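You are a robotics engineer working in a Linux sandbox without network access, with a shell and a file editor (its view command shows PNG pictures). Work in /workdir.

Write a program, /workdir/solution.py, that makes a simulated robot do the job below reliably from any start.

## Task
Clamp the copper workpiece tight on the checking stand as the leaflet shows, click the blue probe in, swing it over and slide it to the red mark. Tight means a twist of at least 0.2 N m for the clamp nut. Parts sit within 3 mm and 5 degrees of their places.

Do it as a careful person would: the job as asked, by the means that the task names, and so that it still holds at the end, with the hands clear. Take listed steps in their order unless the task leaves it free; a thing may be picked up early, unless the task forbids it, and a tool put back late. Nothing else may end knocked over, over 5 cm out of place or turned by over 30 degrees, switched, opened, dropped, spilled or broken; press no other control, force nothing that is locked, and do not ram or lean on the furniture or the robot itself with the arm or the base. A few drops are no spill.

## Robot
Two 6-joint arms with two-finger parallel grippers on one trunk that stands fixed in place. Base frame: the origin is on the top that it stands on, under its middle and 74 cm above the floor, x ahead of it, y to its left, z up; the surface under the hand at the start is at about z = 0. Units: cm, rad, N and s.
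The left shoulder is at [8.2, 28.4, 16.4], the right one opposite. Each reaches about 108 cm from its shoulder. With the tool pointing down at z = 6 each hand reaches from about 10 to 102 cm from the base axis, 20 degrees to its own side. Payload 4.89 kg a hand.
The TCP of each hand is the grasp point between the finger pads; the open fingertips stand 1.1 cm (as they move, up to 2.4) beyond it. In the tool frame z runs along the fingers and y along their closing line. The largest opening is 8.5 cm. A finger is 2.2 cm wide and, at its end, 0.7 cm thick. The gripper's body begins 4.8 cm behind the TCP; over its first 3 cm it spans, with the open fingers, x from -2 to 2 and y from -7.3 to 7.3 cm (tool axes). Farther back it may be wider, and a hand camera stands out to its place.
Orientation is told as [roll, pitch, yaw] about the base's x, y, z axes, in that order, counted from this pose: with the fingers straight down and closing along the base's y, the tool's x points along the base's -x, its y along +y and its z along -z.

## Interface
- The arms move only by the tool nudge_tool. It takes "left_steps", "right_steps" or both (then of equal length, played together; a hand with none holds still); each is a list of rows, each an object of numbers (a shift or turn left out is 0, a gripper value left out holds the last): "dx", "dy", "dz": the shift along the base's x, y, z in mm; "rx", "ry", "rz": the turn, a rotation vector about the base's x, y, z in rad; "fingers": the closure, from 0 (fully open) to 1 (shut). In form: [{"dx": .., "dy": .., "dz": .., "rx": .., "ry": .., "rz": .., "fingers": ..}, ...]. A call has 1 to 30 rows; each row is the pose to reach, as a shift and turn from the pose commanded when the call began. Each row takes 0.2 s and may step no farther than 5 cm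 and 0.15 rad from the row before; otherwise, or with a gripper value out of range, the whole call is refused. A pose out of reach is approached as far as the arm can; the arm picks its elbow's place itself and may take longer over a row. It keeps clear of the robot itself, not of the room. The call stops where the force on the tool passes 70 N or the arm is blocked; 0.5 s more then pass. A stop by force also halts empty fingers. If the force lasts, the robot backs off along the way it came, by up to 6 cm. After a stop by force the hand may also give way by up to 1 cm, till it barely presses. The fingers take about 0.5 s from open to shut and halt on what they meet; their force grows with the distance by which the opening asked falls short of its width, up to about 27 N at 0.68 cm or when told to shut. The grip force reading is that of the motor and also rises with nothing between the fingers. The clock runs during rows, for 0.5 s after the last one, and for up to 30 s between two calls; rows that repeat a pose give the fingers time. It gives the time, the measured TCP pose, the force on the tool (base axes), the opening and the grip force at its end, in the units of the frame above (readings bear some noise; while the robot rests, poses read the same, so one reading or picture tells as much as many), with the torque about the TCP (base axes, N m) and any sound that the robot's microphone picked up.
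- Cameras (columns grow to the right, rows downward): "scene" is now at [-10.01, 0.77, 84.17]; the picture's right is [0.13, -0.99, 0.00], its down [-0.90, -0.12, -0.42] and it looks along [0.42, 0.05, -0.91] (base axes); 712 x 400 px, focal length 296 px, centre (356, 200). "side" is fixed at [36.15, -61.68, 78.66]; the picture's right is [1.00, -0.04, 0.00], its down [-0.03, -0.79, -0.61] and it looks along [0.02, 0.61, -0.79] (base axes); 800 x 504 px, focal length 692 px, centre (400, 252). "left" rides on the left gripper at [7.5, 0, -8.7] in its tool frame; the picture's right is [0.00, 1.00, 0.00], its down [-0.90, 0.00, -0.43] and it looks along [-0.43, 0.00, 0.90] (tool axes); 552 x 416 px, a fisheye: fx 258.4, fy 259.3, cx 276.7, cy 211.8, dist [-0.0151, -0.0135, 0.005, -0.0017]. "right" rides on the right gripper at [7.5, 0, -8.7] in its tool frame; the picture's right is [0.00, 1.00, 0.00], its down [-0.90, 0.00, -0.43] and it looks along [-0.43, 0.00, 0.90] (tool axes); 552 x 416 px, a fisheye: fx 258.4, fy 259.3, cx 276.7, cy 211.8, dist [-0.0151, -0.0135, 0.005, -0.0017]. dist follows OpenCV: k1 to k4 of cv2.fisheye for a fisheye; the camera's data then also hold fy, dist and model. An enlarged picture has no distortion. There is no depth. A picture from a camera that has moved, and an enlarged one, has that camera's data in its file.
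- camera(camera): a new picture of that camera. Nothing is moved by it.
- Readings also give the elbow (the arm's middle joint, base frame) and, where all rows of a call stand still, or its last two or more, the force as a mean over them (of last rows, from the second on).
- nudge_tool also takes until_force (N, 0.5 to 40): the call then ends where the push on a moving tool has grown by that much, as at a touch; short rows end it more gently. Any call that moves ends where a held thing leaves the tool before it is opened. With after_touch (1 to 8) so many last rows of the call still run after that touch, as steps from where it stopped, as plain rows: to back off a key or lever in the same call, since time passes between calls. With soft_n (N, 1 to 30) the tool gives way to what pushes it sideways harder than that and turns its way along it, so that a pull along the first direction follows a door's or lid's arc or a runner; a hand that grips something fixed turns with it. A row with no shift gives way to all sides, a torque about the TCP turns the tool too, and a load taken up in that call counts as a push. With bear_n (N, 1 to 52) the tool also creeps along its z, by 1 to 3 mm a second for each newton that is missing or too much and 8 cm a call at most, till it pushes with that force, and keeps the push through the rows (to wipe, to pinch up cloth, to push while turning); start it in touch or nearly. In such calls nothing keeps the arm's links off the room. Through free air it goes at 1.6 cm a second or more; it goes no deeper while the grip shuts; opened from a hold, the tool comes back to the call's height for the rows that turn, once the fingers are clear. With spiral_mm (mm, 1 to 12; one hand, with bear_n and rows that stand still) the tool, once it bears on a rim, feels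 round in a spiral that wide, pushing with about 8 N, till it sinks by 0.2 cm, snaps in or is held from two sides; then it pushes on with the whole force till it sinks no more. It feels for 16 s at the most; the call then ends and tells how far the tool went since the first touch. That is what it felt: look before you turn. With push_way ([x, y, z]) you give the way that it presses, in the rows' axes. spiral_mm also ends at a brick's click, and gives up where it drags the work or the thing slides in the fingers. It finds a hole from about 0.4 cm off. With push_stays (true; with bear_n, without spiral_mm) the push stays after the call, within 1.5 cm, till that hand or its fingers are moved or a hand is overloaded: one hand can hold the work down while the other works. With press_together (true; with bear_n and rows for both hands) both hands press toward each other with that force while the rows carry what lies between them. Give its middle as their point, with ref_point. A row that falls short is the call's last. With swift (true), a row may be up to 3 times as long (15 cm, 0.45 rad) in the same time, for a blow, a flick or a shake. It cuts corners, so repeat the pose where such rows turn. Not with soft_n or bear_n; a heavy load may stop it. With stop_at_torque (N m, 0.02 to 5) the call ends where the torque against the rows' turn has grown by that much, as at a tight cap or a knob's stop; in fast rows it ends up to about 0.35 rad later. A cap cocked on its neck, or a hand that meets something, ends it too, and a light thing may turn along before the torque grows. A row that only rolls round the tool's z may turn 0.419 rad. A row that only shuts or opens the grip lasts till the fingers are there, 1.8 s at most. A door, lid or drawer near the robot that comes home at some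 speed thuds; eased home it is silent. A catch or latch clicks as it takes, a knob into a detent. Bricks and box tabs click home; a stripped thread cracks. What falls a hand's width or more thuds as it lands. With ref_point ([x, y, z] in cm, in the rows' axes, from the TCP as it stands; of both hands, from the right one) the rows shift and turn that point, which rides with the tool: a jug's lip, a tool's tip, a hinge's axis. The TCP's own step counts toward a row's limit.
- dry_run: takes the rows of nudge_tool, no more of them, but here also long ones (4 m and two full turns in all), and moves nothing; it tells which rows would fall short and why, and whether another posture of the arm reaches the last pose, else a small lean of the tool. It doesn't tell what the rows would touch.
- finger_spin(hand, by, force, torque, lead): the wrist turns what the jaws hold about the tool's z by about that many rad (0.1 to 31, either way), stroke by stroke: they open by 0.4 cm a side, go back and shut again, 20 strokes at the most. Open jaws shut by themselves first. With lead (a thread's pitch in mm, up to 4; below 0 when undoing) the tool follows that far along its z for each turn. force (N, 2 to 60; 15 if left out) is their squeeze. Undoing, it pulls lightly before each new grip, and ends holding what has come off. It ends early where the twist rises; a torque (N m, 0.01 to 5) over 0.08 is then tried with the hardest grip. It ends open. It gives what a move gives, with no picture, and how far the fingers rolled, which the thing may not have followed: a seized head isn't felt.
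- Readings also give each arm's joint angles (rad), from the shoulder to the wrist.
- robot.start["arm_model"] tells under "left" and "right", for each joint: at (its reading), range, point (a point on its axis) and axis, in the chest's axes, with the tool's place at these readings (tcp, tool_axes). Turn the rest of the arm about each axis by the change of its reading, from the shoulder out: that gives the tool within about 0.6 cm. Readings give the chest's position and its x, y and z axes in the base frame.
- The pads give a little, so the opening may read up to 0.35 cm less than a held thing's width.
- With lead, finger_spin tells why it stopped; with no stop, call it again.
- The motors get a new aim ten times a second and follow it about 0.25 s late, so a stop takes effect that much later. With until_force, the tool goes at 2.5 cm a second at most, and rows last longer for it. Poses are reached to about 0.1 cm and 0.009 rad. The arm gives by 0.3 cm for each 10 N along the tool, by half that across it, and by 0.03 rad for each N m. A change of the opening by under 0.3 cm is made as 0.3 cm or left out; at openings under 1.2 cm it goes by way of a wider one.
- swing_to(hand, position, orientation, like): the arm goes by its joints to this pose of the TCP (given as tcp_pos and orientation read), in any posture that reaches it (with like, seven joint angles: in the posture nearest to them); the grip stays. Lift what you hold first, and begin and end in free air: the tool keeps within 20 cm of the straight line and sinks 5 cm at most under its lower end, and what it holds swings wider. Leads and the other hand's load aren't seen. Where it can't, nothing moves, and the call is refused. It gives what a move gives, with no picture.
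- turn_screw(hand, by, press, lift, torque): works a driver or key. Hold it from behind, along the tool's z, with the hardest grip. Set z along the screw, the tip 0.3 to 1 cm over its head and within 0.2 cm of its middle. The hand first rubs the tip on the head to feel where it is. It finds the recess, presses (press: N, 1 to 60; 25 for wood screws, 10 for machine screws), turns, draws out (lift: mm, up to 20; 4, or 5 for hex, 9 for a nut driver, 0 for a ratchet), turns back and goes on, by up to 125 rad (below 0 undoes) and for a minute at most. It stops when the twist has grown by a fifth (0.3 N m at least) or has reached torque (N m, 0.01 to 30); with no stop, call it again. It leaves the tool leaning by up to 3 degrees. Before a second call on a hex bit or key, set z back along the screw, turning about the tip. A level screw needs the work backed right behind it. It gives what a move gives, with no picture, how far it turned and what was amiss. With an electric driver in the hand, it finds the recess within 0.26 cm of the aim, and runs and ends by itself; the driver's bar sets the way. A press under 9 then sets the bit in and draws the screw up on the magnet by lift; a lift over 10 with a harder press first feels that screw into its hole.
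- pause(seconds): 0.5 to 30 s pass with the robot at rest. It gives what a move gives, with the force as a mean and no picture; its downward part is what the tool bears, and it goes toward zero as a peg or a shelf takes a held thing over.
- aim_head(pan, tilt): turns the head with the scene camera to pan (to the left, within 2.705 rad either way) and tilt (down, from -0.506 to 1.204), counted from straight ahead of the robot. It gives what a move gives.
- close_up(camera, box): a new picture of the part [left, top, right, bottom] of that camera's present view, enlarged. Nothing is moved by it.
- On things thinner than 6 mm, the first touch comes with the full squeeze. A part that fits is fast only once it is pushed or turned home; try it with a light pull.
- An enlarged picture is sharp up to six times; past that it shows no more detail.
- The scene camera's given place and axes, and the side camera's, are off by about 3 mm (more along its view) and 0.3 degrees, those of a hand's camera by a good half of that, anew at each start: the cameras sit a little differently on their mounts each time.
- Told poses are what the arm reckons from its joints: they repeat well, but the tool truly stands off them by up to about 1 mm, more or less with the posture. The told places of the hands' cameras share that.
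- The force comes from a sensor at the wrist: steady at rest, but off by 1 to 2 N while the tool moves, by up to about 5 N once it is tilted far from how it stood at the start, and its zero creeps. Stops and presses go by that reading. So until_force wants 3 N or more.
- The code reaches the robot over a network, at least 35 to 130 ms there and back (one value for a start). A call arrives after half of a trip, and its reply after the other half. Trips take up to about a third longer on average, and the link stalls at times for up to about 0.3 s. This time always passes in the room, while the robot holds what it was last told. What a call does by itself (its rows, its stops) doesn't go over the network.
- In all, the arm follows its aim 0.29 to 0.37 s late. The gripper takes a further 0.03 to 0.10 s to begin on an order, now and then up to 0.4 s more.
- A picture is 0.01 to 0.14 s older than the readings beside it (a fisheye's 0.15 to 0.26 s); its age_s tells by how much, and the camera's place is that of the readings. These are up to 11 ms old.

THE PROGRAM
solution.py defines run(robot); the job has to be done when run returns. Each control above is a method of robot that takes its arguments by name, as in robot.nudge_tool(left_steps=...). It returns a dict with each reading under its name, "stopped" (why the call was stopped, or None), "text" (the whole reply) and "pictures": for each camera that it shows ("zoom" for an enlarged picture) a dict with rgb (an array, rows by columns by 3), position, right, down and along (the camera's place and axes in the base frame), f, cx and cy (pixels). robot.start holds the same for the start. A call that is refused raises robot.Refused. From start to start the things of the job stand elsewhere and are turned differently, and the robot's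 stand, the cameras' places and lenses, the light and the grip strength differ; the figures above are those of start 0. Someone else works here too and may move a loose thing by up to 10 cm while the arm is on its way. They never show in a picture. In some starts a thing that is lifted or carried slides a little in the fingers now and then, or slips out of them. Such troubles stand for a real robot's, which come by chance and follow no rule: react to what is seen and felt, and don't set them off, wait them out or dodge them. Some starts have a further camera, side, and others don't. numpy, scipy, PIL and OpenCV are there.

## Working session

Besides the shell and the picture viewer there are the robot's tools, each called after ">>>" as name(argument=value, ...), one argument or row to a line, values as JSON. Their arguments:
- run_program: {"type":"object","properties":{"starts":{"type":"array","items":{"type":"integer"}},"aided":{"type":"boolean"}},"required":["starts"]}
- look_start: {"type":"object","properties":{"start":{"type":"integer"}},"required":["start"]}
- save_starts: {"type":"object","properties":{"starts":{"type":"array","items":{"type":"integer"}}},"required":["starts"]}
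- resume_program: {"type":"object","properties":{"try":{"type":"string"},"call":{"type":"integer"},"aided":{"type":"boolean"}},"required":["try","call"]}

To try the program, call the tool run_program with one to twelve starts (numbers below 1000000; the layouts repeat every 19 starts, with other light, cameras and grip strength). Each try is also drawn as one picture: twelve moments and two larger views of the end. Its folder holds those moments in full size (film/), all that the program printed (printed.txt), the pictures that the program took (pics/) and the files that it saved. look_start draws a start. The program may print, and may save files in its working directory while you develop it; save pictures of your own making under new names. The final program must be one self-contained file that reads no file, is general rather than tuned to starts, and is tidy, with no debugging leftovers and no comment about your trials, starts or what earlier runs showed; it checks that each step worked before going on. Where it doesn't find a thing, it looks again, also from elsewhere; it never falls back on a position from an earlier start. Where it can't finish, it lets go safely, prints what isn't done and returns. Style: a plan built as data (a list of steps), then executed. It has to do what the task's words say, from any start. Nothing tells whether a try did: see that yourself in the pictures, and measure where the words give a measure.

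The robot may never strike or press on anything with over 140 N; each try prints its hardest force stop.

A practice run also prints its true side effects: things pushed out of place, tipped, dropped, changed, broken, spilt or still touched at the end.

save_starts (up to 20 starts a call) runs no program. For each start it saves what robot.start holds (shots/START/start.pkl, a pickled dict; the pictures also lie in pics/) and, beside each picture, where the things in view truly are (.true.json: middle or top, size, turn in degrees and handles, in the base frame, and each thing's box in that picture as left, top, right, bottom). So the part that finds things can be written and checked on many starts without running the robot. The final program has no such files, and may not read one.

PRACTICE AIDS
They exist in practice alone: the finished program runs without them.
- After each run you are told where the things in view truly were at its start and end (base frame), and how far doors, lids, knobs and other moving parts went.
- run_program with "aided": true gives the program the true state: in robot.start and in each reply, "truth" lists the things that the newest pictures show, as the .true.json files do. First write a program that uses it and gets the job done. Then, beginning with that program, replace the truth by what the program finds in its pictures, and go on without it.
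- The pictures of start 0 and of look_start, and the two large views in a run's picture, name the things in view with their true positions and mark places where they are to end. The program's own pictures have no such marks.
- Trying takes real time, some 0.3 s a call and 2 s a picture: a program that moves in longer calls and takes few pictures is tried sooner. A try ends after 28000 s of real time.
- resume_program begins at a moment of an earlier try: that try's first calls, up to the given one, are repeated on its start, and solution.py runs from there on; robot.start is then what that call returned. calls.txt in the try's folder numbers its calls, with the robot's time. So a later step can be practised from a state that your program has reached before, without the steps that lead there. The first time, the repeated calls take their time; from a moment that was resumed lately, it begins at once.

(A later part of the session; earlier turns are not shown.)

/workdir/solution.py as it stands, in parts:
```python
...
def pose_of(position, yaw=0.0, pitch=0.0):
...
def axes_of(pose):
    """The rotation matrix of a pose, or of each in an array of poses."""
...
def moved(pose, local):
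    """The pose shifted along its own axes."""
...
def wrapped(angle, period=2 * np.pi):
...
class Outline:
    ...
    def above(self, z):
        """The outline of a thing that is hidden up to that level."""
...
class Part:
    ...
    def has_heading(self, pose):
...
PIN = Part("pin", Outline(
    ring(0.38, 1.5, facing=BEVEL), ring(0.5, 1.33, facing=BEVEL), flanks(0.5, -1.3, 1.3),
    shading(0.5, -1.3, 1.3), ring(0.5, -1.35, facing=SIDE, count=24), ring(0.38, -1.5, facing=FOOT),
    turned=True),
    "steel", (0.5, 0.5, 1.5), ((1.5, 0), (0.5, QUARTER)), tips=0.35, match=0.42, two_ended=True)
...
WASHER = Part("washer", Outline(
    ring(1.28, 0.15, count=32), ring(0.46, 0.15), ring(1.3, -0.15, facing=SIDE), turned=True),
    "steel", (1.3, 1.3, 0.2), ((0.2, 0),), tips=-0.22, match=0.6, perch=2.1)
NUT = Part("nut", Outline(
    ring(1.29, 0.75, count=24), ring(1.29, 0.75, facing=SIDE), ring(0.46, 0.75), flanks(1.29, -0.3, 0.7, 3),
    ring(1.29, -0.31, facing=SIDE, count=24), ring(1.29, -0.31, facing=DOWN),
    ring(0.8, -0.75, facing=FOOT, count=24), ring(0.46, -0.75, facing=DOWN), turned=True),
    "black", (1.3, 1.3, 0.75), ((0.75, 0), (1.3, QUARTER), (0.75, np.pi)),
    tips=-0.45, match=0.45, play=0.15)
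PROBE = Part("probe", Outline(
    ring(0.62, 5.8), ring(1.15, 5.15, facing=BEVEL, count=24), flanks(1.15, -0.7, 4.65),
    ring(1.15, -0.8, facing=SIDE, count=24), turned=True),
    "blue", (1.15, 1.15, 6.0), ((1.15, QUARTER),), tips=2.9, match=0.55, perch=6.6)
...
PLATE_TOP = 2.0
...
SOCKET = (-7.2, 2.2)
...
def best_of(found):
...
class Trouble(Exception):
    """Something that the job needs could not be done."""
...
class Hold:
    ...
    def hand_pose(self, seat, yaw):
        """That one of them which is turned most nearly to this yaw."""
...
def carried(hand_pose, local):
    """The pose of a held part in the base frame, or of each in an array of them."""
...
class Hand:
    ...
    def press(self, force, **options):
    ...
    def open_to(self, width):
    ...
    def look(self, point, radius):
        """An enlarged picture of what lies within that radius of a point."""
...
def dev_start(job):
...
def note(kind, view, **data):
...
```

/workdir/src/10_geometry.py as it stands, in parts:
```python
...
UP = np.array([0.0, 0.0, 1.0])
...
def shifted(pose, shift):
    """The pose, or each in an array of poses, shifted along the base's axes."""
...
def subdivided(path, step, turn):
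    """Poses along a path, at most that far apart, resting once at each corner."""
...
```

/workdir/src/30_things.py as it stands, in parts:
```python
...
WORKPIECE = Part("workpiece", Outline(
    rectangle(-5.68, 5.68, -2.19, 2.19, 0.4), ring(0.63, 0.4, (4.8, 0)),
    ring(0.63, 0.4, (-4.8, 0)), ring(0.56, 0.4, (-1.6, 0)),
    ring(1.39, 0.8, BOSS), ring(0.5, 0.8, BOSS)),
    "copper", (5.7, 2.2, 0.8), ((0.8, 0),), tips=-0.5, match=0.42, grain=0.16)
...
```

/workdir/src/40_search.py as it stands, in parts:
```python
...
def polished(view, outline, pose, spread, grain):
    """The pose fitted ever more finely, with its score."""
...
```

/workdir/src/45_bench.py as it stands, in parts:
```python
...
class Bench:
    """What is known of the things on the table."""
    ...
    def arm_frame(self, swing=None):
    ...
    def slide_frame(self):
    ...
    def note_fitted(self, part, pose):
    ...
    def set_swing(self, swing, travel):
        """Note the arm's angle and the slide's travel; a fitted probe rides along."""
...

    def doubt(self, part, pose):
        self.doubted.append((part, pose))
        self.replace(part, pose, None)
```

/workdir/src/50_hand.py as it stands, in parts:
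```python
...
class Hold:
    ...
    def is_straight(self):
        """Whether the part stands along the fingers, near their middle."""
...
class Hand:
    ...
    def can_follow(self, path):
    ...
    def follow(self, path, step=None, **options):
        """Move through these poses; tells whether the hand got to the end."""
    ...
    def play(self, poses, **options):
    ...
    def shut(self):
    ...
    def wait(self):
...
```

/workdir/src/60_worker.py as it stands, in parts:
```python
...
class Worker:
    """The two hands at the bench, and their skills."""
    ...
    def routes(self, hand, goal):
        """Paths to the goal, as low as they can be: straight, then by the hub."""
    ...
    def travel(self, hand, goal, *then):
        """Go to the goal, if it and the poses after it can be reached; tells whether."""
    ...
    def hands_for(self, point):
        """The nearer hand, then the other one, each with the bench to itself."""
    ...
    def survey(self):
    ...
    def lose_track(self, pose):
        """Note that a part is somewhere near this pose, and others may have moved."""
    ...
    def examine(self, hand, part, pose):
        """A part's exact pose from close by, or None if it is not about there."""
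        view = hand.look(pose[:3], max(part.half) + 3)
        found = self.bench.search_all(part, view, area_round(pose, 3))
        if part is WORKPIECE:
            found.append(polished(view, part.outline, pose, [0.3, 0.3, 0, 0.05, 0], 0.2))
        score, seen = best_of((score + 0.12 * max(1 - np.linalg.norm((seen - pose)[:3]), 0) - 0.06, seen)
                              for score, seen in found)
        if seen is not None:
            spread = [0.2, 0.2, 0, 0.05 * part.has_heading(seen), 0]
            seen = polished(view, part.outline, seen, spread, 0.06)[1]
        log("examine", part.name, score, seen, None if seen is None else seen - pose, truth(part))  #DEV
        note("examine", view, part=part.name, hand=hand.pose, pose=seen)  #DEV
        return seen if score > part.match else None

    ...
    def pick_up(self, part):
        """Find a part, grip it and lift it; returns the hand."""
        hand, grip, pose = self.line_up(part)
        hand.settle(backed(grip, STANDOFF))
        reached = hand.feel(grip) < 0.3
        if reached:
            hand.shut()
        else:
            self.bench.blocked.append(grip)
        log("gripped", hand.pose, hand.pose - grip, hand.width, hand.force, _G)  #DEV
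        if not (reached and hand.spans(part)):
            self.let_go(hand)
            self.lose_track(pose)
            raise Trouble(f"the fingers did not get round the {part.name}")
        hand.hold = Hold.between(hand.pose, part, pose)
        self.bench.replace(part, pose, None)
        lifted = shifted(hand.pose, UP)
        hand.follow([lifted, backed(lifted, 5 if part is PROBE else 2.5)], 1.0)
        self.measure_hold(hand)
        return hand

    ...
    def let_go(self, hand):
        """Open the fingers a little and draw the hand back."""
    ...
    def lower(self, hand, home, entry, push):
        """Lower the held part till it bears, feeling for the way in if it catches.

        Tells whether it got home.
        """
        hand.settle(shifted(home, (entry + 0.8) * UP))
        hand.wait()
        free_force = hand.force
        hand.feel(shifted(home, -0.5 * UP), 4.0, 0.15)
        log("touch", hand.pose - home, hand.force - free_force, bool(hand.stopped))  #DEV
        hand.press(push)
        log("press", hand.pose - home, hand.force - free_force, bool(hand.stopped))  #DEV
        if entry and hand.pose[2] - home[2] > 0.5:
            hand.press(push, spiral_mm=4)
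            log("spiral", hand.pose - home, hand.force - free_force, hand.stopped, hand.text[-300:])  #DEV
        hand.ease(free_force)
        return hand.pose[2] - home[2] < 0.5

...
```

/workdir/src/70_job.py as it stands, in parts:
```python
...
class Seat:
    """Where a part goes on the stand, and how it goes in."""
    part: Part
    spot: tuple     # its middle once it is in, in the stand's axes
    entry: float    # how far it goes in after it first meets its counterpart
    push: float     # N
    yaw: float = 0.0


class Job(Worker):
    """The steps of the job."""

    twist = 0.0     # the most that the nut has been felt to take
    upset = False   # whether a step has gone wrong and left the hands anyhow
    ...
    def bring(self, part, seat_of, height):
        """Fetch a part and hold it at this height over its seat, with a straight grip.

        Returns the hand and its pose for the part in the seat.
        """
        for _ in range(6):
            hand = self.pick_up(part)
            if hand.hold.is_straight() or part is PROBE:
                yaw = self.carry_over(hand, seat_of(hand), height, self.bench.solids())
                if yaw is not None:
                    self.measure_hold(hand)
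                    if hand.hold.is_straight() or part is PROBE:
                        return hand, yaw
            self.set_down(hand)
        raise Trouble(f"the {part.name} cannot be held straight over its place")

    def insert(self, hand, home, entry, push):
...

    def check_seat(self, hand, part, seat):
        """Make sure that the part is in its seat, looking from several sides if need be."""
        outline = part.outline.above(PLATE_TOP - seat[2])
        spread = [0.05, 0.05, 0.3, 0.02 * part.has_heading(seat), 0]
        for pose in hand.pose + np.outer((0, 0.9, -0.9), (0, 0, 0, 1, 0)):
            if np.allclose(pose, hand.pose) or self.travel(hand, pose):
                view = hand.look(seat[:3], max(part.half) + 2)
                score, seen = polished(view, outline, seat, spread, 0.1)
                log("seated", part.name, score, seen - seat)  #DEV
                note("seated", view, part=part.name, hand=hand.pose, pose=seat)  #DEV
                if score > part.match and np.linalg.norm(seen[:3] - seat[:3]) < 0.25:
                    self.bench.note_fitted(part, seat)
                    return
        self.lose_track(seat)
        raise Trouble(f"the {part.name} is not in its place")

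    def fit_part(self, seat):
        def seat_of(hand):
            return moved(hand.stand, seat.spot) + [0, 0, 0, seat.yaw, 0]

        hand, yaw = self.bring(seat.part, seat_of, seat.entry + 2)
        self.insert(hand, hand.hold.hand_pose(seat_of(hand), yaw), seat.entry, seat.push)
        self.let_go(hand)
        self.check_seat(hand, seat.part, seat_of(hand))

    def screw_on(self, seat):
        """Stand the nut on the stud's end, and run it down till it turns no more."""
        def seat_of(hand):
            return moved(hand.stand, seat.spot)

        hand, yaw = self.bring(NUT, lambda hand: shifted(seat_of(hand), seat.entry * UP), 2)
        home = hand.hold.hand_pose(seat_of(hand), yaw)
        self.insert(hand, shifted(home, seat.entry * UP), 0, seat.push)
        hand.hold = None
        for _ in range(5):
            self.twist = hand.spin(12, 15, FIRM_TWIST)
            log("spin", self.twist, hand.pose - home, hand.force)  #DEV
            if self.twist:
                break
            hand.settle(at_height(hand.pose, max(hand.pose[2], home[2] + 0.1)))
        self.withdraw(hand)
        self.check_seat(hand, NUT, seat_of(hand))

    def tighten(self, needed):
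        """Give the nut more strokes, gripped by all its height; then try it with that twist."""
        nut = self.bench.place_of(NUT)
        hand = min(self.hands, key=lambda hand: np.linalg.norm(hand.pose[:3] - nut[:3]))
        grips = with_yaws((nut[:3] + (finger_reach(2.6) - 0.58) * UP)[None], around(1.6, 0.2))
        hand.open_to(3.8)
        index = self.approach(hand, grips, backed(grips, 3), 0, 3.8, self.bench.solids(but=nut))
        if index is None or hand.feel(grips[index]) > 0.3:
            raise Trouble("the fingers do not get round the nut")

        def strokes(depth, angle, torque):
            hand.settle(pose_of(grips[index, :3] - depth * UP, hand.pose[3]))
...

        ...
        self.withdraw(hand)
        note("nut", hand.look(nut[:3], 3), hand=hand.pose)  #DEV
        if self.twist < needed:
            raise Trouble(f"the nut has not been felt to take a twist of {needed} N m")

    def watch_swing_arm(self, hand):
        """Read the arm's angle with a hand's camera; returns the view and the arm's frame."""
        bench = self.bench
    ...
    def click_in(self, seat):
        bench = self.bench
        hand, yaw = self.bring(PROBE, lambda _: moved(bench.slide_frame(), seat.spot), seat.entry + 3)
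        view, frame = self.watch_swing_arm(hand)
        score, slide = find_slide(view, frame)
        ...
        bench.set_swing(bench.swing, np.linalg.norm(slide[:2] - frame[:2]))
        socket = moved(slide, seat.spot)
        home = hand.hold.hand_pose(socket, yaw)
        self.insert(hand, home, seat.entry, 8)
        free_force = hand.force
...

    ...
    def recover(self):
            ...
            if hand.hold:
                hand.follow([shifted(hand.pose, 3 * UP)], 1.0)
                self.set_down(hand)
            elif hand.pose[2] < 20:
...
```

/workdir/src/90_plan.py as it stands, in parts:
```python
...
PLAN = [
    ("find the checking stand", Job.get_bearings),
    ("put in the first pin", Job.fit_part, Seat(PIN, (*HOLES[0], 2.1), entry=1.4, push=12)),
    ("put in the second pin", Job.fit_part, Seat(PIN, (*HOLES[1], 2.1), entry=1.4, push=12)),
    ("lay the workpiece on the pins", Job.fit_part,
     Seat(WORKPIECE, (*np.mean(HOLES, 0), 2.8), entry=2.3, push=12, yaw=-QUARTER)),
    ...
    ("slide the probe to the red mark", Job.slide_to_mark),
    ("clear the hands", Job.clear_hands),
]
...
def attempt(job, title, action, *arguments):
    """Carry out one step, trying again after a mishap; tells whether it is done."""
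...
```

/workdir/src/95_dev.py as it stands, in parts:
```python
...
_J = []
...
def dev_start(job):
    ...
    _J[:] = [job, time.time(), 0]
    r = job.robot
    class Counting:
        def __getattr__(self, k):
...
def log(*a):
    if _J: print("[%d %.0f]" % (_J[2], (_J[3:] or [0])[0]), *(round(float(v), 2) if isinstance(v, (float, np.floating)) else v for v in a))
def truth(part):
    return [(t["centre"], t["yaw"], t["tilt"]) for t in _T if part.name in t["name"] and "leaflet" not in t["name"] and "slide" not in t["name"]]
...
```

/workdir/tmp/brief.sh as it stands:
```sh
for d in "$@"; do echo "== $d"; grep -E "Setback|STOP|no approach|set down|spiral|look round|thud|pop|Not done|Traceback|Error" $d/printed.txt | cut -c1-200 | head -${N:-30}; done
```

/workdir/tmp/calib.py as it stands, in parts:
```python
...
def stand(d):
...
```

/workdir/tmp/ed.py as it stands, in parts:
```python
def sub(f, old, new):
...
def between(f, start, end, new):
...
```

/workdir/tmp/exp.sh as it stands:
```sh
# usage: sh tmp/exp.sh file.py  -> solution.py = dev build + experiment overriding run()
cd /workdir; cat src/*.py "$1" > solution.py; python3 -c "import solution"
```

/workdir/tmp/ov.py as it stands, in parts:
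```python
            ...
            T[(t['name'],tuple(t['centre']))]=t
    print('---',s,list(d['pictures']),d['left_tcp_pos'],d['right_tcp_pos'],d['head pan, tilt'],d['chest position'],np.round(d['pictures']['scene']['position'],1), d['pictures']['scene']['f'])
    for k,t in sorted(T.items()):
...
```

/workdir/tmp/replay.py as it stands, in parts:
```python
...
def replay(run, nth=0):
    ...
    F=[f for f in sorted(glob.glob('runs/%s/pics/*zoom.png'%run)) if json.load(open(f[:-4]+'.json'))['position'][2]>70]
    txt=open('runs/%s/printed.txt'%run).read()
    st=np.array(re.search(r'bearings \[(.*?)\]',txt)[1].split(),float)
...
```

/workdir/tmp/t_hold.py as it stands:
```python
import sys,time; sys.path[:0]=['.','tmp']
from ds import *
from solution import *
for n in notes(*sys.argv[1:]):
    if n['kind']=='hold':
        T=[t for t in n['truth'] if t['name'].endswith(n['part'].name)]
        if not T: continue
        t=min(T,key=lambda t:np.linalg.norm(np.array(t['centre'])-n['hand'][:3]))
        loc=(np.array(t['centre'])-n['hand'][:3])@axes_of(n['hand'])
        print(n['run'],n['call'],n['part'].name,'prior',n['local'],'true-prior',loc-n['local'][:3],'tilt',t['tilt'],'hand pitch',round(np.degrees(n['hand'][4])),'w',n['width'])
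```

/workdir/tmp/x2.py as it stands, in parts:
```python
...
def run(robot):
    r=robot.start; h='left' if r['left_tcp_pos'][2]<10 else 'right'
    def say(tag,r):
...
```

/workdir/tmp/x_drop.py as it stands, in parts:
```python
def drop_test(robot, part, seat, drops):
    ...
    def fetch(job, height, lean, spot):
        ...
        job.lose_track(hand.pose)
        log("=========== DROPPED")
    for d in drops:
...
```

```bash
cd /workdir; cat > tmp/e1.py <<'EOF'
import sys; sys.path.insert(0,'tmp')
from ed import *
sub('60_worker.py','''        if part is WORKPIECE:
            found.append(polished(view, part.outline, pose, [0.3, 0.3, 0, 0.05, 0], 0.2))
''','')
sub('70_job.py','''                hand.follow([shifted(hand.pose, 3 * UP)], 1.0)
''','')
sub('95_dev.py','''    if _J: print("[%d %.0f]" % (_J[2], (_J[3:] or [0])[0]), *(round(float(v), 2) if isinstance(v, (float, np.floating)) else v for v in a))
''','''    if _J:
        with open("log.txt", "a") as f:
            _print("[%d %.0f]" % (_J[2], (_J[3:] or [0])[0]), *(round(float(v), 2) if isinstance(v, (float, np.floating)) else v for v in a), file=f)
import builtins
_print = builtins.print
def print(*a):
    log(*a)
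    if not _J or not a[0].startswith("Done"): _print(*(str(v)[:150] if _J else v for v in a))
''')
sub('95_dev.py','''def print(*a):
    log(*a)
''','''def print(*a, **k):
    if not _J: return _print(*a, **k)
    log(*a)
''')
sub('95_dev.py','''    r = job.robot
''','''    open("log.txt", "w").close()
    r = job.robot
''')
EOF
python3 tmp/e1.py && sh tmp/build.sh; sed -i 's/printed.txt/log.txt/' tmp/brief.sh tmp/replay.py
```

```text
(no output)
```

>>> run_program(
  starts=[45,47,48,49,53,56],
  aided=true,
)

```text
start 45: the program ran to its end; ended at 747 s after 368 calls; force stops 0; side effects: none; picture: runs/040_start45/film.png
truly, at the start (base frame, cm): locating pin middle [25.8, 21.8, 1.5], turned -112.0 degrees; locating pin middle [44.2, 16.4, 1.5], turned 36.0 degrees; copper test workpiece middle [19.9, -13.2, 0.8], turned -49.0 degrees; clamp washer middle [44.5, 10.5, 2.1], turned -90.0 degrees; clamp nut middle [10.0, -1.2, 0.8], turned 76.0 degrees; gauging probe middle [27.0, -23.0, 6.6], turned -90.0 degrees; swing arm middle [42.3, -15.3, 8.0], turned to 80.0 degrees (shut 0.0, open 80.0); probe slide middle [40.9, -16.8, 7.9], slid to 0.0 (shut 0.0, open 4.2); probe leaflet middle [58.2, 1.3, 13.3], turned -91.0 degrees; notebook middle [60.0, 35.0, 0.7], turned -84.0 degrees
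truly, at the end (base frame, cm): locating pin middle [33.0, -10.3, 2.1], turned -113.0 degrees; locating pin middle [33.0, -0.7, 2.1], turned -35.0 degrees; copper test workpiece middle [32.9, -5.5, 2.8], turned -90.0 degrees; clamp washer middle [33.0, -3.8, 3.4], turned -170.0 degrees; clamp nut middle [33.0, -3.9, 4.3], turned 54.0 degrees; gauging probe middle [33.0, -7.7, 9.8], turned -170.0 degrees; swing arm middle [37.6, -10.1, 8.0], turned to 0.1 degrees (shut 0.0, open 80.0); probe slide middle [33.0, -9.1, 7.9], slid to 2.76 (shut 0.0, open 4.2); probe leaflet middle [58.2, 1.3, 13.3], turned -91.0 degrees
truly, parts that move: swing arm turns from 0 (shut) to 80 (open) degrees: 80 at the start, -0 to 80 on the way, 0.1 at the end; probe slide slides from 0 (shut) to 42 (open) mm: 0 at the start, 0 to 27.6 on the way, 27.6 at the end
The job is done.

start 47: the program ran to its end; ended at 1096 s after 526 calls; force stops 0; side effects: none; picture: runs/040_start47/film.png
truly, at the start (base frame, cm): locating pin middle [29.5, -20.8, 1.5], turned -46.0 degrees; locating pin middle [23.1, -6.2, 1.5], turned 158.0 degrees; copper test workpiece middle [26.1, 17.3, 0.8], turned -26.0 degrees; clamp washer middle [44.5, 5.5, 2.1], turned -90.0 degrees; clamp nut middle [34.4, 1.0, 0.8], turned 109.0 degrees; gauging probe middle [27.0, -28.0, 6.6], turned -90.0 degrees; swing arm middle [42.3, -20.3, 8.0], turned to 80.0 degrees (shut 0.0, open 80.0); probe slide middle [40.9, -21.8, 7.9], slid to 0.0 (shut 0.0, open 4.2); probe leaflet middle [59.6, -2.6, 13.3], turned -97.0 degrees; notebook middle [60.0, 30.0, 0.7], turned -84.0 degrees; scrap tray middle [36.0, -50.8, 1.5], turned -90.0 degrees
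truly, at the end (base frame, cm): locating pin middle [33.0, -5.7, 2.1], turned 114.0 degrees; locating pin middle [33.0, -15.3, 2.1], turned 37.0 degrees; copper test workpiece middle [33.0, -10.4, 2.8], turned -90.0 degrees; clamp washer middle [33.0, -8.8, 3.4], turned -138.0 degrees; clamp nut middle [33.0, -8.9, 4.3], turned -49.0 degrees; gauging probe middle [33.1, -12.7, 9.8], turned -167.0 degrees; swing arm middle [37.6, -15.1, 8.0], turned to 0.1 degrees (shut 0.0, open 80.0); probe slide middle [33.1, -14.1, 7.9], slid to 2.73 (shut 0.0, open 4.2); probe leaflet middle [59.6, -2.6, 13.3], turned -97.0 degrees
truly, parts that move: swing arm turns from 0 (shut) to 80 (open) degrees: 80 at the start, -0 to 80 on the way, 0.1 at the end; probe slide slides from 0 (shut) to 42 (open) mm: 0 at the start, 0 to 27.3 on the way, 27.3 at the end
Setback while trying to put in the first pin: the pin has slipped in the fingers.
Setback while trying to screw the nut on: the nut has slipped in the fingers.
Setback while trying to put the probe in its socket: the probe has slipped in the fingers.
The job is done.

start 48: the program ran to its end; ended at 727 s after 362 calls; force stops 0; side effects: none; picture: runs/040_start48/film.png
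truly, at the start (base frame, cm): locating pin middle [16.8, -8.7, 1.5], turned 10.0 degrees; locating pin middle [22.1, 11.3, 1.5], turned 126.0 degrees; copper test workpiece middle [24.7, -10.0, 0.8], turned 78.0 degrees; clamp washer middle [44.5, 10.5, 2.1], turned -90.0 degrees; clamp nut middle [44.3, 5.4, 0.8], turned -70.0 degrees; gauging probe middle [27.0, -23.0, 6.6], turned -90.0 degrees; probe leaflet middle [59.2, -17.6, 13.3], turned -91.0 degrees; probe slide middle [40.9, -16.8, 7.9], slid to 0.0 (shut 0.0, open 4.2); swing arm middle [42.3, -15.3, 8.0], turned to 80.0 degrees (shut 0.0, open 80.0); notebook middle [60.0, 35.0, 0.7], turned -84.0 degrees; scrap tray middle [36.0, -45.8, 1.5], turned -90.0 degrees
truly, at the end (base frame, cm): locating pin middle [33.0, -0.7, 2.1], turned 79.0 degrees; locating pin middle [33.0, -10.3, 2.1], turned 124.0 degrees; copper test workpiece middle [32.9, -5.5, 2.8], turned -90.0 degrees; clamp washer middle [33.0, -3.8, 3.4], turned -171.0 degrees; clamp nut middle [33.0, -3.9, 4.3], turned 139.0 degrees; gauging probe middle [33.0, -7.7, 9.8], turned -170.0 degrees; probe leaflet middle [59.2, -17.6, 13.3], turned -91.0 degrees; swing arm middle [37.6, -10.1, 8.0], turned to 0.3 degrees (shut 0.0, open 80.0); probe slide middle [33.0, -9.1, 7.9], slid to 2.81 (shut 0.0, open 4.2)
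truly, parts that move: probe slide slides from 0 (shut) to 42 (open) mm: 0 at the start, 0 to 28.1 on the way, 28.1 at the end; swing arm turns from 0 (shut) to 80 (open) degrees: 80 at the start, -0 to 80 on the way, 0.3 at the end
The job is done.

start 49: the program ran to its end; ended at 764 s after 394 calls; force stops 0; side effects: none; picture: runs/040_start49/film.png
truly, at the start (base frame, cm): locating pin middle [25.0, 12.6, 1.5], turned -58.0 degrees; locating pin middle [34.3, 6.6, 1.5], turned -180.0 degrees; copper test workpiece middle [21.4, 24.6, 0.8], turned -65.0 degrees; clamp washer middle [44.5, 10.5, 2.1], turned -90.0 degrees; clamp nut middle [30.5, 7.4, 0.8], turned -81.0 degrees; gauging probe middle [27.0, -23.0, 6.6], turned -90.0 degrees; swing arm middle [42.3, -15.3, 8.0], turned to 80.0 degrees (shut 0.0, open 80.0); probe slide middle [40.9, -16.8, 7.9], slid to 0.0 (shut 0.0, open 4.2); probe leaflet middle [61.0, -12.6, 13.3], turned -86.0 degrees; notebook middle [60.0, 35.0, 0.7], turned -84.0 degrees
truly, at the end (base frame, cm): locating pin middle [33.0, -10.3, 2.1], turned -57.0 degrees; locating pin middle [33.0, -0.7, 2.1], turned 113.0 degrees; copper test workpiece middle [33.0, -5.4, 2.8], turned -90.0 degrees; clamp washer middle [33.0, -3.8, 3.4], turned -149.0 degrees; clamp nut middle [33.0, -3.9, 4.3], turned 123.0 degrees; gauging probe middle [33.0, -7.7, 9.8], turned 179.0 degrees; probe leaflet middle [61.0, -12.6, 13.3], turned -86.0 degrees; swing arm middle [37.6, -10.1, 8.0], turned to 0.1 degrees (shut 0.0, open 80.0); probe slide middle [33.0, -9.1, 7.9], slid to 2.76 (shut 0.0, open 4.2)
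truly, parts that move: swing arm turns from 0 (shut) to 80 (open) degrees: 80 at the start, -0 to 80 on the way, 0.1 at the end; probe slide slides from 0 (shut) to 42 (open) mm: 0 at the start, 0 to 27.6 on the way, 27.6 at the end
The job is done.

start 53: the program ran to its end; ended at 1837 s after 1551 calls; force stops 0; side effects: none; picture: runs/040_start53/film.png
truly, at the start (base frame, cm): locating pin middle [47.0, 18.1, 1.5], turned 130.0 degrees; locating pin middle [24.4, 17.7, 1.5], turned -65.0 degrees; copper test workpiece middle [16.1, 2.7, 0.8], turned 145.0 degrees; clamp washer middle [39.5, 5.5, 2.1], turned -90.0 degrees; clamp nut middle [38.1, 0.5, 0.8], turned 117.0 degrees; gauging probe middle [22.0, -28.0, 6.6], turned -90.0 degrees; probe leaflet middle [56.9, -11.0, 13.3], turned -90.0 degrees; notebook middle [55.0, 30.0, 0.7], turned -84.0 degrees; swing arm middle [37.3, -20.3, 8.0], turned to 80.0 degrees (shut 0.0, open 80.0); probe slide middle [35.9, -21.8, 7.9], slid to 0.0 (shut 0.0, open 4.2)
truly, at the end (base frame, cm): locating pin middle [28.0, -5.7, 2.1], turned 62.0 degrees; locating pin middle [28.0, -15.3, 2.1], turned -64.0 degrees; copper test workpiece middle [28.0, -10.4, 2.8], turned -90.0 degrees; clamp washer middle [28.0, -8.9, 3.4], turned -149.0 degrees; clamp nut middle [28.0, -8.9, 4.3], turned -56.0 degrees; gauging probe middle [34.3, -21.8, 9.8], turned -89.0 degrees; swing arm middle [37.1, -20.2, 8.0], turned to 78.1 degrees (shut 0.0, open 80.0); probe slide middle [35.6, -22.1, 7.9], slid to 0.32 (shut 0.0, open 4.2); probe leaflet middle [56.9, -11.0, 13.3], turned -90.0 degrees; notebook middle [55.0, 30.0, 0.7], turned -84.0 degrees
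truly, parts that move: swing arm turns from 0 (shut) to 80 (open) degrees: 80 at the start, 78 to 80 on the way, 78.1 at the end; probe slide slides from 0 (shut) to 42 (open) mm: 0 at the start, 0 to 3.2 on the way, 3.2 at the end
Setback while trying to put the probe in its socket: the probe is not in its place.
Setback while trying to put the probe in its socket: the probe is nowhere to be seen.
Setback while trying to put the probe in its socket: the probe is nowhere to be seen.
Setback while trying to put the probe in its socket: the probe is nowhere to be seen.
Setback while trying to put the probe in its socket: the probe is nowhere to be seen.
Setback while trying to put the probe in its socket: the probe is nowhere to be seen.
Setback while trying to put the probe in its socket: the probe is nowhere to be seen.
Setback while trying to put the probe in its socket: the probe is nowhere to be seen.
Not done: put the probe in its socket; see that the probe has clicked in; swing the probe over; slide the probe to the red mark.

start 56: the program ran to its end; ended at 792 s after 437 calls; force stops 0; side effects: none; picture: runs/040_start56/film.png
truly, at the start (base frame, cm): locating pin middle [42.8, 19.0, 1.5], turned -2.0 degrees; locating pin middle [13.8, -17.8, 1.5], turned -48.0 degrees; copper test workpiece middle [9.1, 17.5, 0.8], turned 87.0 degrees; clamp washer middle [39.5, 5.5, 2.1], turned -90.0 degrees; clamp nut middle [19.1, -5.3, 0.8], turned 45.0 degrees; gauging probe middle [22.0, -28.0, 6.6], turned -90.0 degrees; probe leaflet middle [56.4, -3.3, 13.3], turned -91.0 degrees; swing arm middle [37.3, -20.3, 8.0], turned to 80.0 degrees (shut 0.0, open 80.0); probe slide middle [35.9, -21.8, 7.9], slid to 0.0 (shut 0.0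, open 4.2); notebook middle [55.0, 30.0, 0.7], turned -84.0 degrees
truly, at the end (base frame, cm): locating pin middle [28.0, -15.3, 2.1], turned -3.0 degrees; locating pin middle [28.0, -5.7, 2.1], turned 32.0 degrees; copper test workpiece middle [28.0, -10.4, 2.8], turned -90.0 degrees; clamp washer middle [28.0, -8.9, 3.4], turned -136.0 degrees; clamp nut middle [28.0, -8.9, 4.3], turned -129.0 degrees; gauging probe middle [28.0, -12.7, 9.8], turned -169.0 degrees; swing arm middle [32.6, -15.1, 8.0], turned to 0.1 degrees (shut 0.0, open 80.0); probe slide middle [28.0, -14.1, 7.9], slid to 2.76 (shut 0.0, open 4.2); probe leaflet middle [56.4, -3.3, 13.3], turned -91.0 degrees; notebook middle [55.0, 30.0, 0.7], turned -84.0 degrees
truly, parts that move: swing arm turns from 0 (shut) to 80 (open) degrees: 80 at the start, -0 to 80 on the way, 0.1 at the end; probe slide slides from 0 (shut) to 42 (open) mm: 0 at the start, 0 to 27.6 on the way, 27.6 at the end
Setback while trying to screw the nut on: the fingers did not get round the nut.
The job is done.
```

```bash
cd /workdir; sed -n '/Done: tighten/,/Setback/p' runs/040_start53/log.txt | cut -c1-230; echo; grep -hE "STOP|Setback|survey|examine|look round|set down|spiral" runs/040_start47/log.txt | cut -c1-200 | head -40
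```

```text
[260 618] Done: tighten the nut.
[267 632] approach right [ 21.98 -28.06  11.89   0.     0.  ] room 5.26 cost 0.0 try 0
[269 633] examine probe 0.98 [ 22.05 -28.07   6.6    0.     0.  ] [ 0.07 -0.01  0.    0.    0.  ] [([22.0, -28.0, 6.6], -90.0, 0)]
[277 647] gripped [ 22.06 -28.05  11.92  -0.     0.  ] [ 0.01  0.02  0.03 -0.    0.  ] 2.29 [-0.5 -0.3  0.9] [0.0, 37.9]
[280 651] hold probe [ 0.01 -0.   -5.32  0.   -0.  ] sunk 0.67 [-0.04  0.    0.05  0.   -0.01] askew 0.52 [ 1.82  0.   -1.44  0.   -0.06] 2.29
[283 656] approach right [ 34.6  -21.66  15.07  -0.     0.01] room 3.96 cost 0.01 try 0
[285 657] hold probe [-0.02 -0.   -5.27  0.   -0.01] sunk 0.64 [ 0.07  0.   -0.08  0.    0.  ] askew 0.44 [ 1.93  0.   -1.34  0.   -0.08] 2.29
[287 659] swing arm 0.93 [ 0.08 -0.05  0.    1.4   0.  ] 80.01
[287 659] slide 0.6 [0.02 0.   0.   0.   0.  ]
[293 669] touch [-0.02  0.05  3.63  0.   -0.01] [0.2 0.1 0.1] True
[294 671] press [-0.05  0.02  2.25  0.   -0.  ] [1.5 0.9 0.3] False
[295 690] spiral [-0.29 -0.04  0.04  0.01 -0.01] [2.9 1.  7.3] None _elbow: [-6.7, -44.2, 56.88]
right joints allow a turn about the tool's z of: [2.793, -3.142]
the right tool went since the first touch: [-0.3, -0.12, 0.0]
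chest position: [-0.0, 0.02, 16.41]
chest axes: [[1.0, 0.0, 0.0001], [0.0, 1.0, -0.0001], [-0.0001, 0.0001, 1.0]]
head pan, tilt: [0.002, 1.098]
[299 695] HEARD nudge_tool ['heard: snap']
[299 695] click [-0.22 -0.1  -0.08  0.01 -0.  ] [-2.5 -1.5 24. ]
[306 702] seated probe 0.39 [ 0.09 -0.07 -0.37  0.    0.  ]
[310 707] seated probe 0.47 [-0.02  0.09 -0.35  0.    0.  ]
[314 713] seated probe 0.99 [-0.23 -0.25 -0.19  0.    0.  ]
[314 713] Setback while trying to put the probe in its socket: the probe is not in its place.

[61 76] survey workpiece [(0.71, [26.3, 17.3, 0.8, -0.4, 0.0]), (0.32, [29.2, 15.9, 0.8, 2.7, 0.0])] probe [(0.79, [27.0, -27.9, 6.6, 0.0, 0.0])] nut [(0.61, [34.5, 1.0, 0.8, 0.0, 0.0])] washer [(0.81
[69 117] examine pin 0.67 [23.12 -6.13  1.5   0.    0.  ] [-0.01  0.07  0.    0.    0.  ] [([29.5, -20.8, 1.5], -46.0, 0), ([23.1, -6.2, 1.5], 158.0, 0)]
[78 133] STOP nudge_tool stopped in row 6 (right hand): the held thing left the tool; the commanded pose is now the measured one
[80 134] Setback while trying to put in the first pin: the pin has slipped in the fingers.
[97 148] survey workpiece [(0.69, [26.3, 17.3, 0.8, -0.4, 0.0]), (0.33, [29.2, 15.9, 0.8, 2.7, 0.0])] probe [(0.79, [27.0, -27.9, 6.6, 0.0, 0.0])] nut [(0.66, [34.4, 1.0, 0.8, 0.0, 0.0])] washer [(0.8
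[105 181] look round [23.12 -6.12  0.  ] [(0.59, [21.2, -6.2, 0.5, -0.0, 1.6]), (0.44, [29.5, -20.7, 1.5, 0.0, 0.0]), (0.32, [43.1, -25.0, 1.5, 0.0, 0.0]), (0.29, [48.6, -30.1, 0.5, 1.1, 1.6]), (0.28,
[111 192] examine pin 0.6 [21.16 -6.17  0.5  -0.01  1.57] [-0.07 -0.    0.   -0.01  0.  ] [([29.5, -20.8, 1.5], -46.0, 0), ([21.2, -6.1, 0.5], 89.0, 90)]
[142 229] set down [20.03 -6.01  1.61  0.43 -0.  ] [-1.2 -1.4  0. ]
[149 236] examine pin 0.75 [20.18 -5.82  1.5   0.    0.  ] [ 0.15  0.19  0.   -0.43  0.  ] [([29.5, -20.8, 1.5], -46.0, 0), ([20.1, -5.9, 1.5], 38.0, 180)]
[184 283] examine pin 0.93 [ 29.54 -20.8    1.5    0.     0.  ] [ 0.   -0.05  0.    0.    0.  ] [([29.5, -20.8, 1.5], -46.0, 0), ([33.0, -15.3, 2.1], 38.0, 180)]
[225 344] examine workpiece 0.77 [26.21 17.41  0.8  -0.46  0.  ] [-0.11  0.1   0.   -0.01  0.  ] [([26.1, 17.3, 0.8], -26.0, 0)]
[259 392] examine washer 1.15 [44.56  5.62  2.1   0.    0.  ] [-0.    0.12  0.    0.    0.  ] [([44.5, 5.5, 2.1], -90.0, 0)]
[292 433] examine nut 0.95 [34.46  1.03  0.75  0.    0.  ] [0.03 0.05 0.   0.   0.  ] [([34.4, 1.0, 0.8], 109.0, 0)]
[301 450] STOP nudge_tool stopped in row 6 (left hand): the held thing left the tool; the commanded pose is now the measured one
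[303 451] Setback while trying to screw the nut on: the nut has slipped in the fingers.
[321 466] survey probe [(0.78, [27.0, -27.9, 6.6, 0.0, 0.0])] nut [(0.66, [35.4, 0.8, 0.8, 0.0, 0.0])]
[329 481] look round [34.44  1.09  0.  ] [(0.86, [35.4, 0.9, 0.8, 0.0, 0.0]), (0.51, [44.3, 5.0, 2.4, 0.0, 3.1])]
[335 491] examine nut 0.93 [35.38  0.89  0.75  0.    0.  ] [ 0.01 -0.01  0.    0.    0.  ] [([35.3, 0.8, 0.8], 106.0, 0)]
[414 934] examine probe 1.0 [ 27.07 -27.88   6.6    0.     0.  ] [0.03 0.03 0.   0.   0.  ] [([27.0, -28.0, 6.6], -90.0, 0)]
[423 949] STOP nudge_tool stopped in row 8 (right hand): the held thing left the tool; the commanded pose is now the measured one
[425 950] Setback while trying to put the probe in its socket: the probe has slipped in the fingers.
[442 963] survey probe [(0.59, [26.9, -27.4, 6.6, 0.0, 0.0])]
[450 974] look round [ 27.03 -27.86   0.  ] [(0.59, [26.9, -27.4, 6.6, 0.0, 0.0])]
[456 979] examine probe 0.75 [ 26.98 -27.38   6.6    0.     0.  ] [ 0.07 -0.    0.    0.    0.  ] [([27.0, -27.8, 6.6], -88.0, 3)]
```

```bash
cd /workdir; cat > tmp/e1.py <<'EOF'
import sys; sys.path.insert(0,'tmp')
from ed import *
sub('60_worker.py','''        hand.press(push)
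        log("press", hand.pose - home, hand.force - free_force, bool(hand.stopped))  #DEV
''','''        for _ in range(6):
            level = hand.pose[2]
            hand.press(push)
            log("press", hand.pose - home, hand.force - free_force, bool(hand.stopped))  #DEV
            if hand.pose[2] > level - 0.25 or hand.pose[2] < home[2] + 0.2:
                break
''')
sub('60_worker.py',''', hand.stopped, hand.text[-300:])  #DEV''',''', hand.stopped)  #DEV''')
between('70_job.py','    def check_seat(','    def screw_on(','''    def sees_in_seat(self, hand, part, seat, proud=0.0):
        """Whether the part is in its seat, or up to that much higher; seen from several sides if need be."""
        outline = part.outline.above(PLATE_TOP - seat[2])
        spread = [0.05, 0.05, 0.3, 0.02 * part.has_heading(seat), 0]
        for pose in hand.pose + np.outer((0, 0.9, -0.9), (0, 0, 0, 1, 0)):
            if np.allclose(pose, hand.pose) or self.travel(hand, pose):
                view = hand.look(seat[:3], max(part.half) + 2)
                score, seen = best_of(polished(view, outline, shifted(seat, z * UP), spread, 0.1)
                                      for z in {0, proud})
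                log("seated", part.name, score, seen - seat)  #DEV
                note("seated", view, part=part.name, hand=hand.pose, pose=seat)  #DEV
                miss = seen[:3] - seat[:3] - np.clip(seen[2] - seat[2], 0, proud) * UP
                if score > part.match and np.linalg.norm(miss) < 0.25:
                    return True
        return False

    def check_seat(self, hand, part, seat):
        if not self.sees_in_seat(hand, part, seat):
            self.lose_track(seat)
            raise Trouble(f"the {part.name} is not in its place")
        self.bench.note_fitted(part, seat)

    def has_fallen_in(self, part, seat, proud=0.0):
        """Whether a part that was lost near its seat turns out to be in it."""
        bench = self.bench
        if bench.lost_at is None or np.linalg.norm(bench.lost_at[:2] - seat[:2]) > 5:
            return False
        over = pose_of(seat[:3] + (part.half[2] + 9) * UP)
        for hand in self.hands_for(seat):
            hand.open_to(6)
            if self.travel(hand, over) and self.sees_in_seat(hand, part, seat, proud):
                bench.note_fitted(part, seat)
                bench.lost_at = None
                return True
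        return False

    def fit_part(self, seat):
        if self.has_fallen_in(seat.part, seat.on(self.bench.stand)):
            return
        hand, yaw = self.bring(seat.part, lambda hand: seat.on(hand.stand), seat.entry + 2)
        self.insert(hand, hand.hold.hand_pose(seat.on(hand.stand), yaw), seat.entry, seat.push)
        self.let_go(hand)
        self.check_seat(hand, seat.part, seat.on(hand.stand))

''')
sub('70_job.py','''    yaw: float = 0.0

''','''    yaw: float = 0.0

    def on(self, frame):
        """The part's pose in the seat, if the spot is given in this frame."""
        return moved(frame, self.spot) + [0, 0, 0, self.yaw, 0]

''')
sub('70_job.py','''    spot: tuple     # its middle once it is in, in the stand's axes''','''    spot: tuple     # its middle once it is in''')
sub('70_job.py','''        def seat_of(hand):
            return moved(hand.stand, seat.spot)

        hand, yaw = self.bring(NUT, lambda hand: shifted(seat_of(hand), seat.entry * UP), 2)
        home = hand.hold.hand_pose(seat_of(hand), yaw)
''','''        if self.has_fallen_in(NUT, seat.on(self.bench.stand), seat.entry):
            return
        hand, yaw = self.bring(NUT, lambda hand: shifted(seat.on(hand.stand), seat.entry * UP), 2)
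        home = hand.hold.hand_pose(seat.on(hand.stand), yaw)
''')
sub('70_job.py','''        self.check_seat(hand, NUT, seat_of(hand))''','''        self.check_seat(hand, NUT, seat.on(hand.stand))''')
sub('70_job.py','''        note("nut", hand.look(nut[:3], 3), hand=hand.pose)  #DEV
        if self.twist < needed:
            raise Trouble(f"the nut has not been felt to take a twist of {needed} N m")
''','''        if self.twist < needed:
            raise Trouble(f"the nut has not been felt to take a twist of {needed} N m")
        if not self.sees_in_seat(hand, NUT, nut):
            raise Trouble("the nut is not down on the washer")
''')
sub('70_job.py','''        hand, yaw = self.bring(PROBE, lambda _: moved(bench.slide_frame(), seat.spot), seat.entry + 3)
''','''        if self.has_fallen_in(PROBE, seat.on(bench.slide_frame()), 0.3):
            return
        hand, yaw = self.bring(PROBE, lambda _: seat.on(bench.slide_frame()), seat.entry + 3)
''')
sub('70_job.py','''        socket = moved(slide, seat.spot)
        home = hand.hold.hand_pose(socket, yaw)
''','''        home = hand.hold.hand_pose(seat.on(slide), yaw)
''')
sub('70_job.py','''        self.let_go(hand)
        self.check_seat(hand, PROBE, socket)
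''','''        bench.follow_socket(carried(hand.pose, hand.hold.local))
        self.let_go(hand)
        self.check_seat(hand, PROBE, seat.on(bench.slide_frame()))
''')
sub('45_bench.py','''    def doubt(self, part, pose):''','''    def follow_socket(self, place):
        """Note the arm's angle and the slide's travel that bring the socket to this place."""
        x, y, _ = (place[:3] - self.arm_frame(0)[:3]) @ axes_of(self.stand)
        out = np.sqrt(x ** 2 + y ** 2 - SOCKET[1] ** 2)
        self.set_swing(wrapped(np.arctan2(y, x) - np.arctan2(SOCKET[1], -out)), out + SOCKET[0])

    def doubt(self, part, pose):''')
sub('90_plan.py','''    ("clear the hands"''','''    ("see that the probe is still in", Job.press_home, 28),
    ("clear the hands"''')
EOF
python3 tmp/e1.py && sh tmp/build.sh; python3 - <<'EOF'
import sys; sys.path[:0]=['/workdir']
from solution import *
B=Bench(); B.stand=pose_of((41,-5,0),.05); B.set_swing(1.37,.3); p=moved(B.slide_frame(),(*SOCKET,9.8)); B.set_swing(0,0); B.follow_socket(p); print(B.swing,B.travel)
EOF
cat tmp/x_drop.py > tmp/x1.py; cat >> tmp/x1.py <<'EOF'

def run(robot):
    job = Job(robot); dev_start(job)
    import zlib
    attempt(job, *PLAN[0])
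    job.bench.wanted = [WORKPIECE, PROBE, NUT, WASHER, PIN, PIN]
    job.survey()
    which = int(round(job.bench.stand[0] + 2 * job.bench.stand[1])) 
    log("which", which)
EOF
grep -n "def click_in" -A26 src/70_job.py
```

```text
1.37 0.29999999999999805
193:    def click_in(self, seat):
194-        bench = self.bench
195-        if self.has_fallen_in(PROBE, seat.on(bench.slide_frame()), 0.3):
196-            return
197-        hand, yaw = self.bring(PROBE, lambda _: seat.on(bench.slide_frame()), seat.entry + 3)
198-        view, frame = self.watch_swing_arm(hand)
199-        score, slide = find_slide(view, frame)
200-        log("slide", score, slide - frame)  #DEV
201-        if score < 0.3:
202-            raise Trouble("the probe's socket is not to be seen clearly")
203-        bench.set_swing(bench.swing, np.linalg.norm(slide[:2] - frame[:2]))
204-        home = hand.hold.hand_pose(seat.on(slide), yaw)
205-        self.insert(hand, home, seat.entry, 8)
206-        free_force = hand.force
207-        if hand.hold.is_straight():
208-            hand.press(seat.push)
209-            log("click", hand.pose - home, hand.force)  #DEV
210-            hand.ease(free_force)
211-        bench.follow_socket(carried(hand.pose, hand.hold.local))
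212-        self.let_go(hand)
213-        self.check_seat(hand, PROBE, seat.on(bench.slide_frame()))
214-
215-    def press_home(self, push):
216-        """If the probe's catch has not been heard to take, press on the probe's end."""
217-        top = shifted(self.bench.place_of(PROBE), (PROBE.half[2] + finger_reach(0)) * UP)
218-        tops = with_yaws(top[None, :3], around(1.6, 0.4))
219-        if self.clicked():
```

```bash
cd /workdir; cat > tmp/x_slip.py <<'EOF'


_run, _travel = run, Worker.travel
_left = []
_rng = []
def travel(self, hand, goal, *then):
    if hand.hold and hand.hold.part in _left and hand.hold.is_straight():
        rng = _rng[0]
        for path in self.routes(hand, goal):
            if hand.can_follow([*path, *then]):
                _left.remove(hand.hold.part)
                poses = subdivided([hand.pose, *path], 2.5, 0.08)
                k = len(poses) if rng.random() < 0.3 else int(len(poses) * rng.uniform(0.3, 1))
                hand.play(poses[:k])
                log("=========== DROP", hand.hold.part.name, hand.pose, k, len(poses))
                hand.open_to(hand.width + 1.0); hand.wait(); hand.shut()
                raise Trouble("dropped for a test")
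    return _travel(self, hand, goal, *then)
Worker.travel = travel
def run(robot):
    _rng[:] = [np.random.default_rng(int(abs(robot.start["left_tcp_pos"][0] * 100 + robot.start["right_tcp_pos"][1] * 1000)))]
    _left[:] = [PIN, PIN, WORKPIECE, WASHER, NUT, PROBE]
    _run(robot)
EOF
sh tmp/exp.sh tmp/x_slip.py
```

```text
(no output)
```

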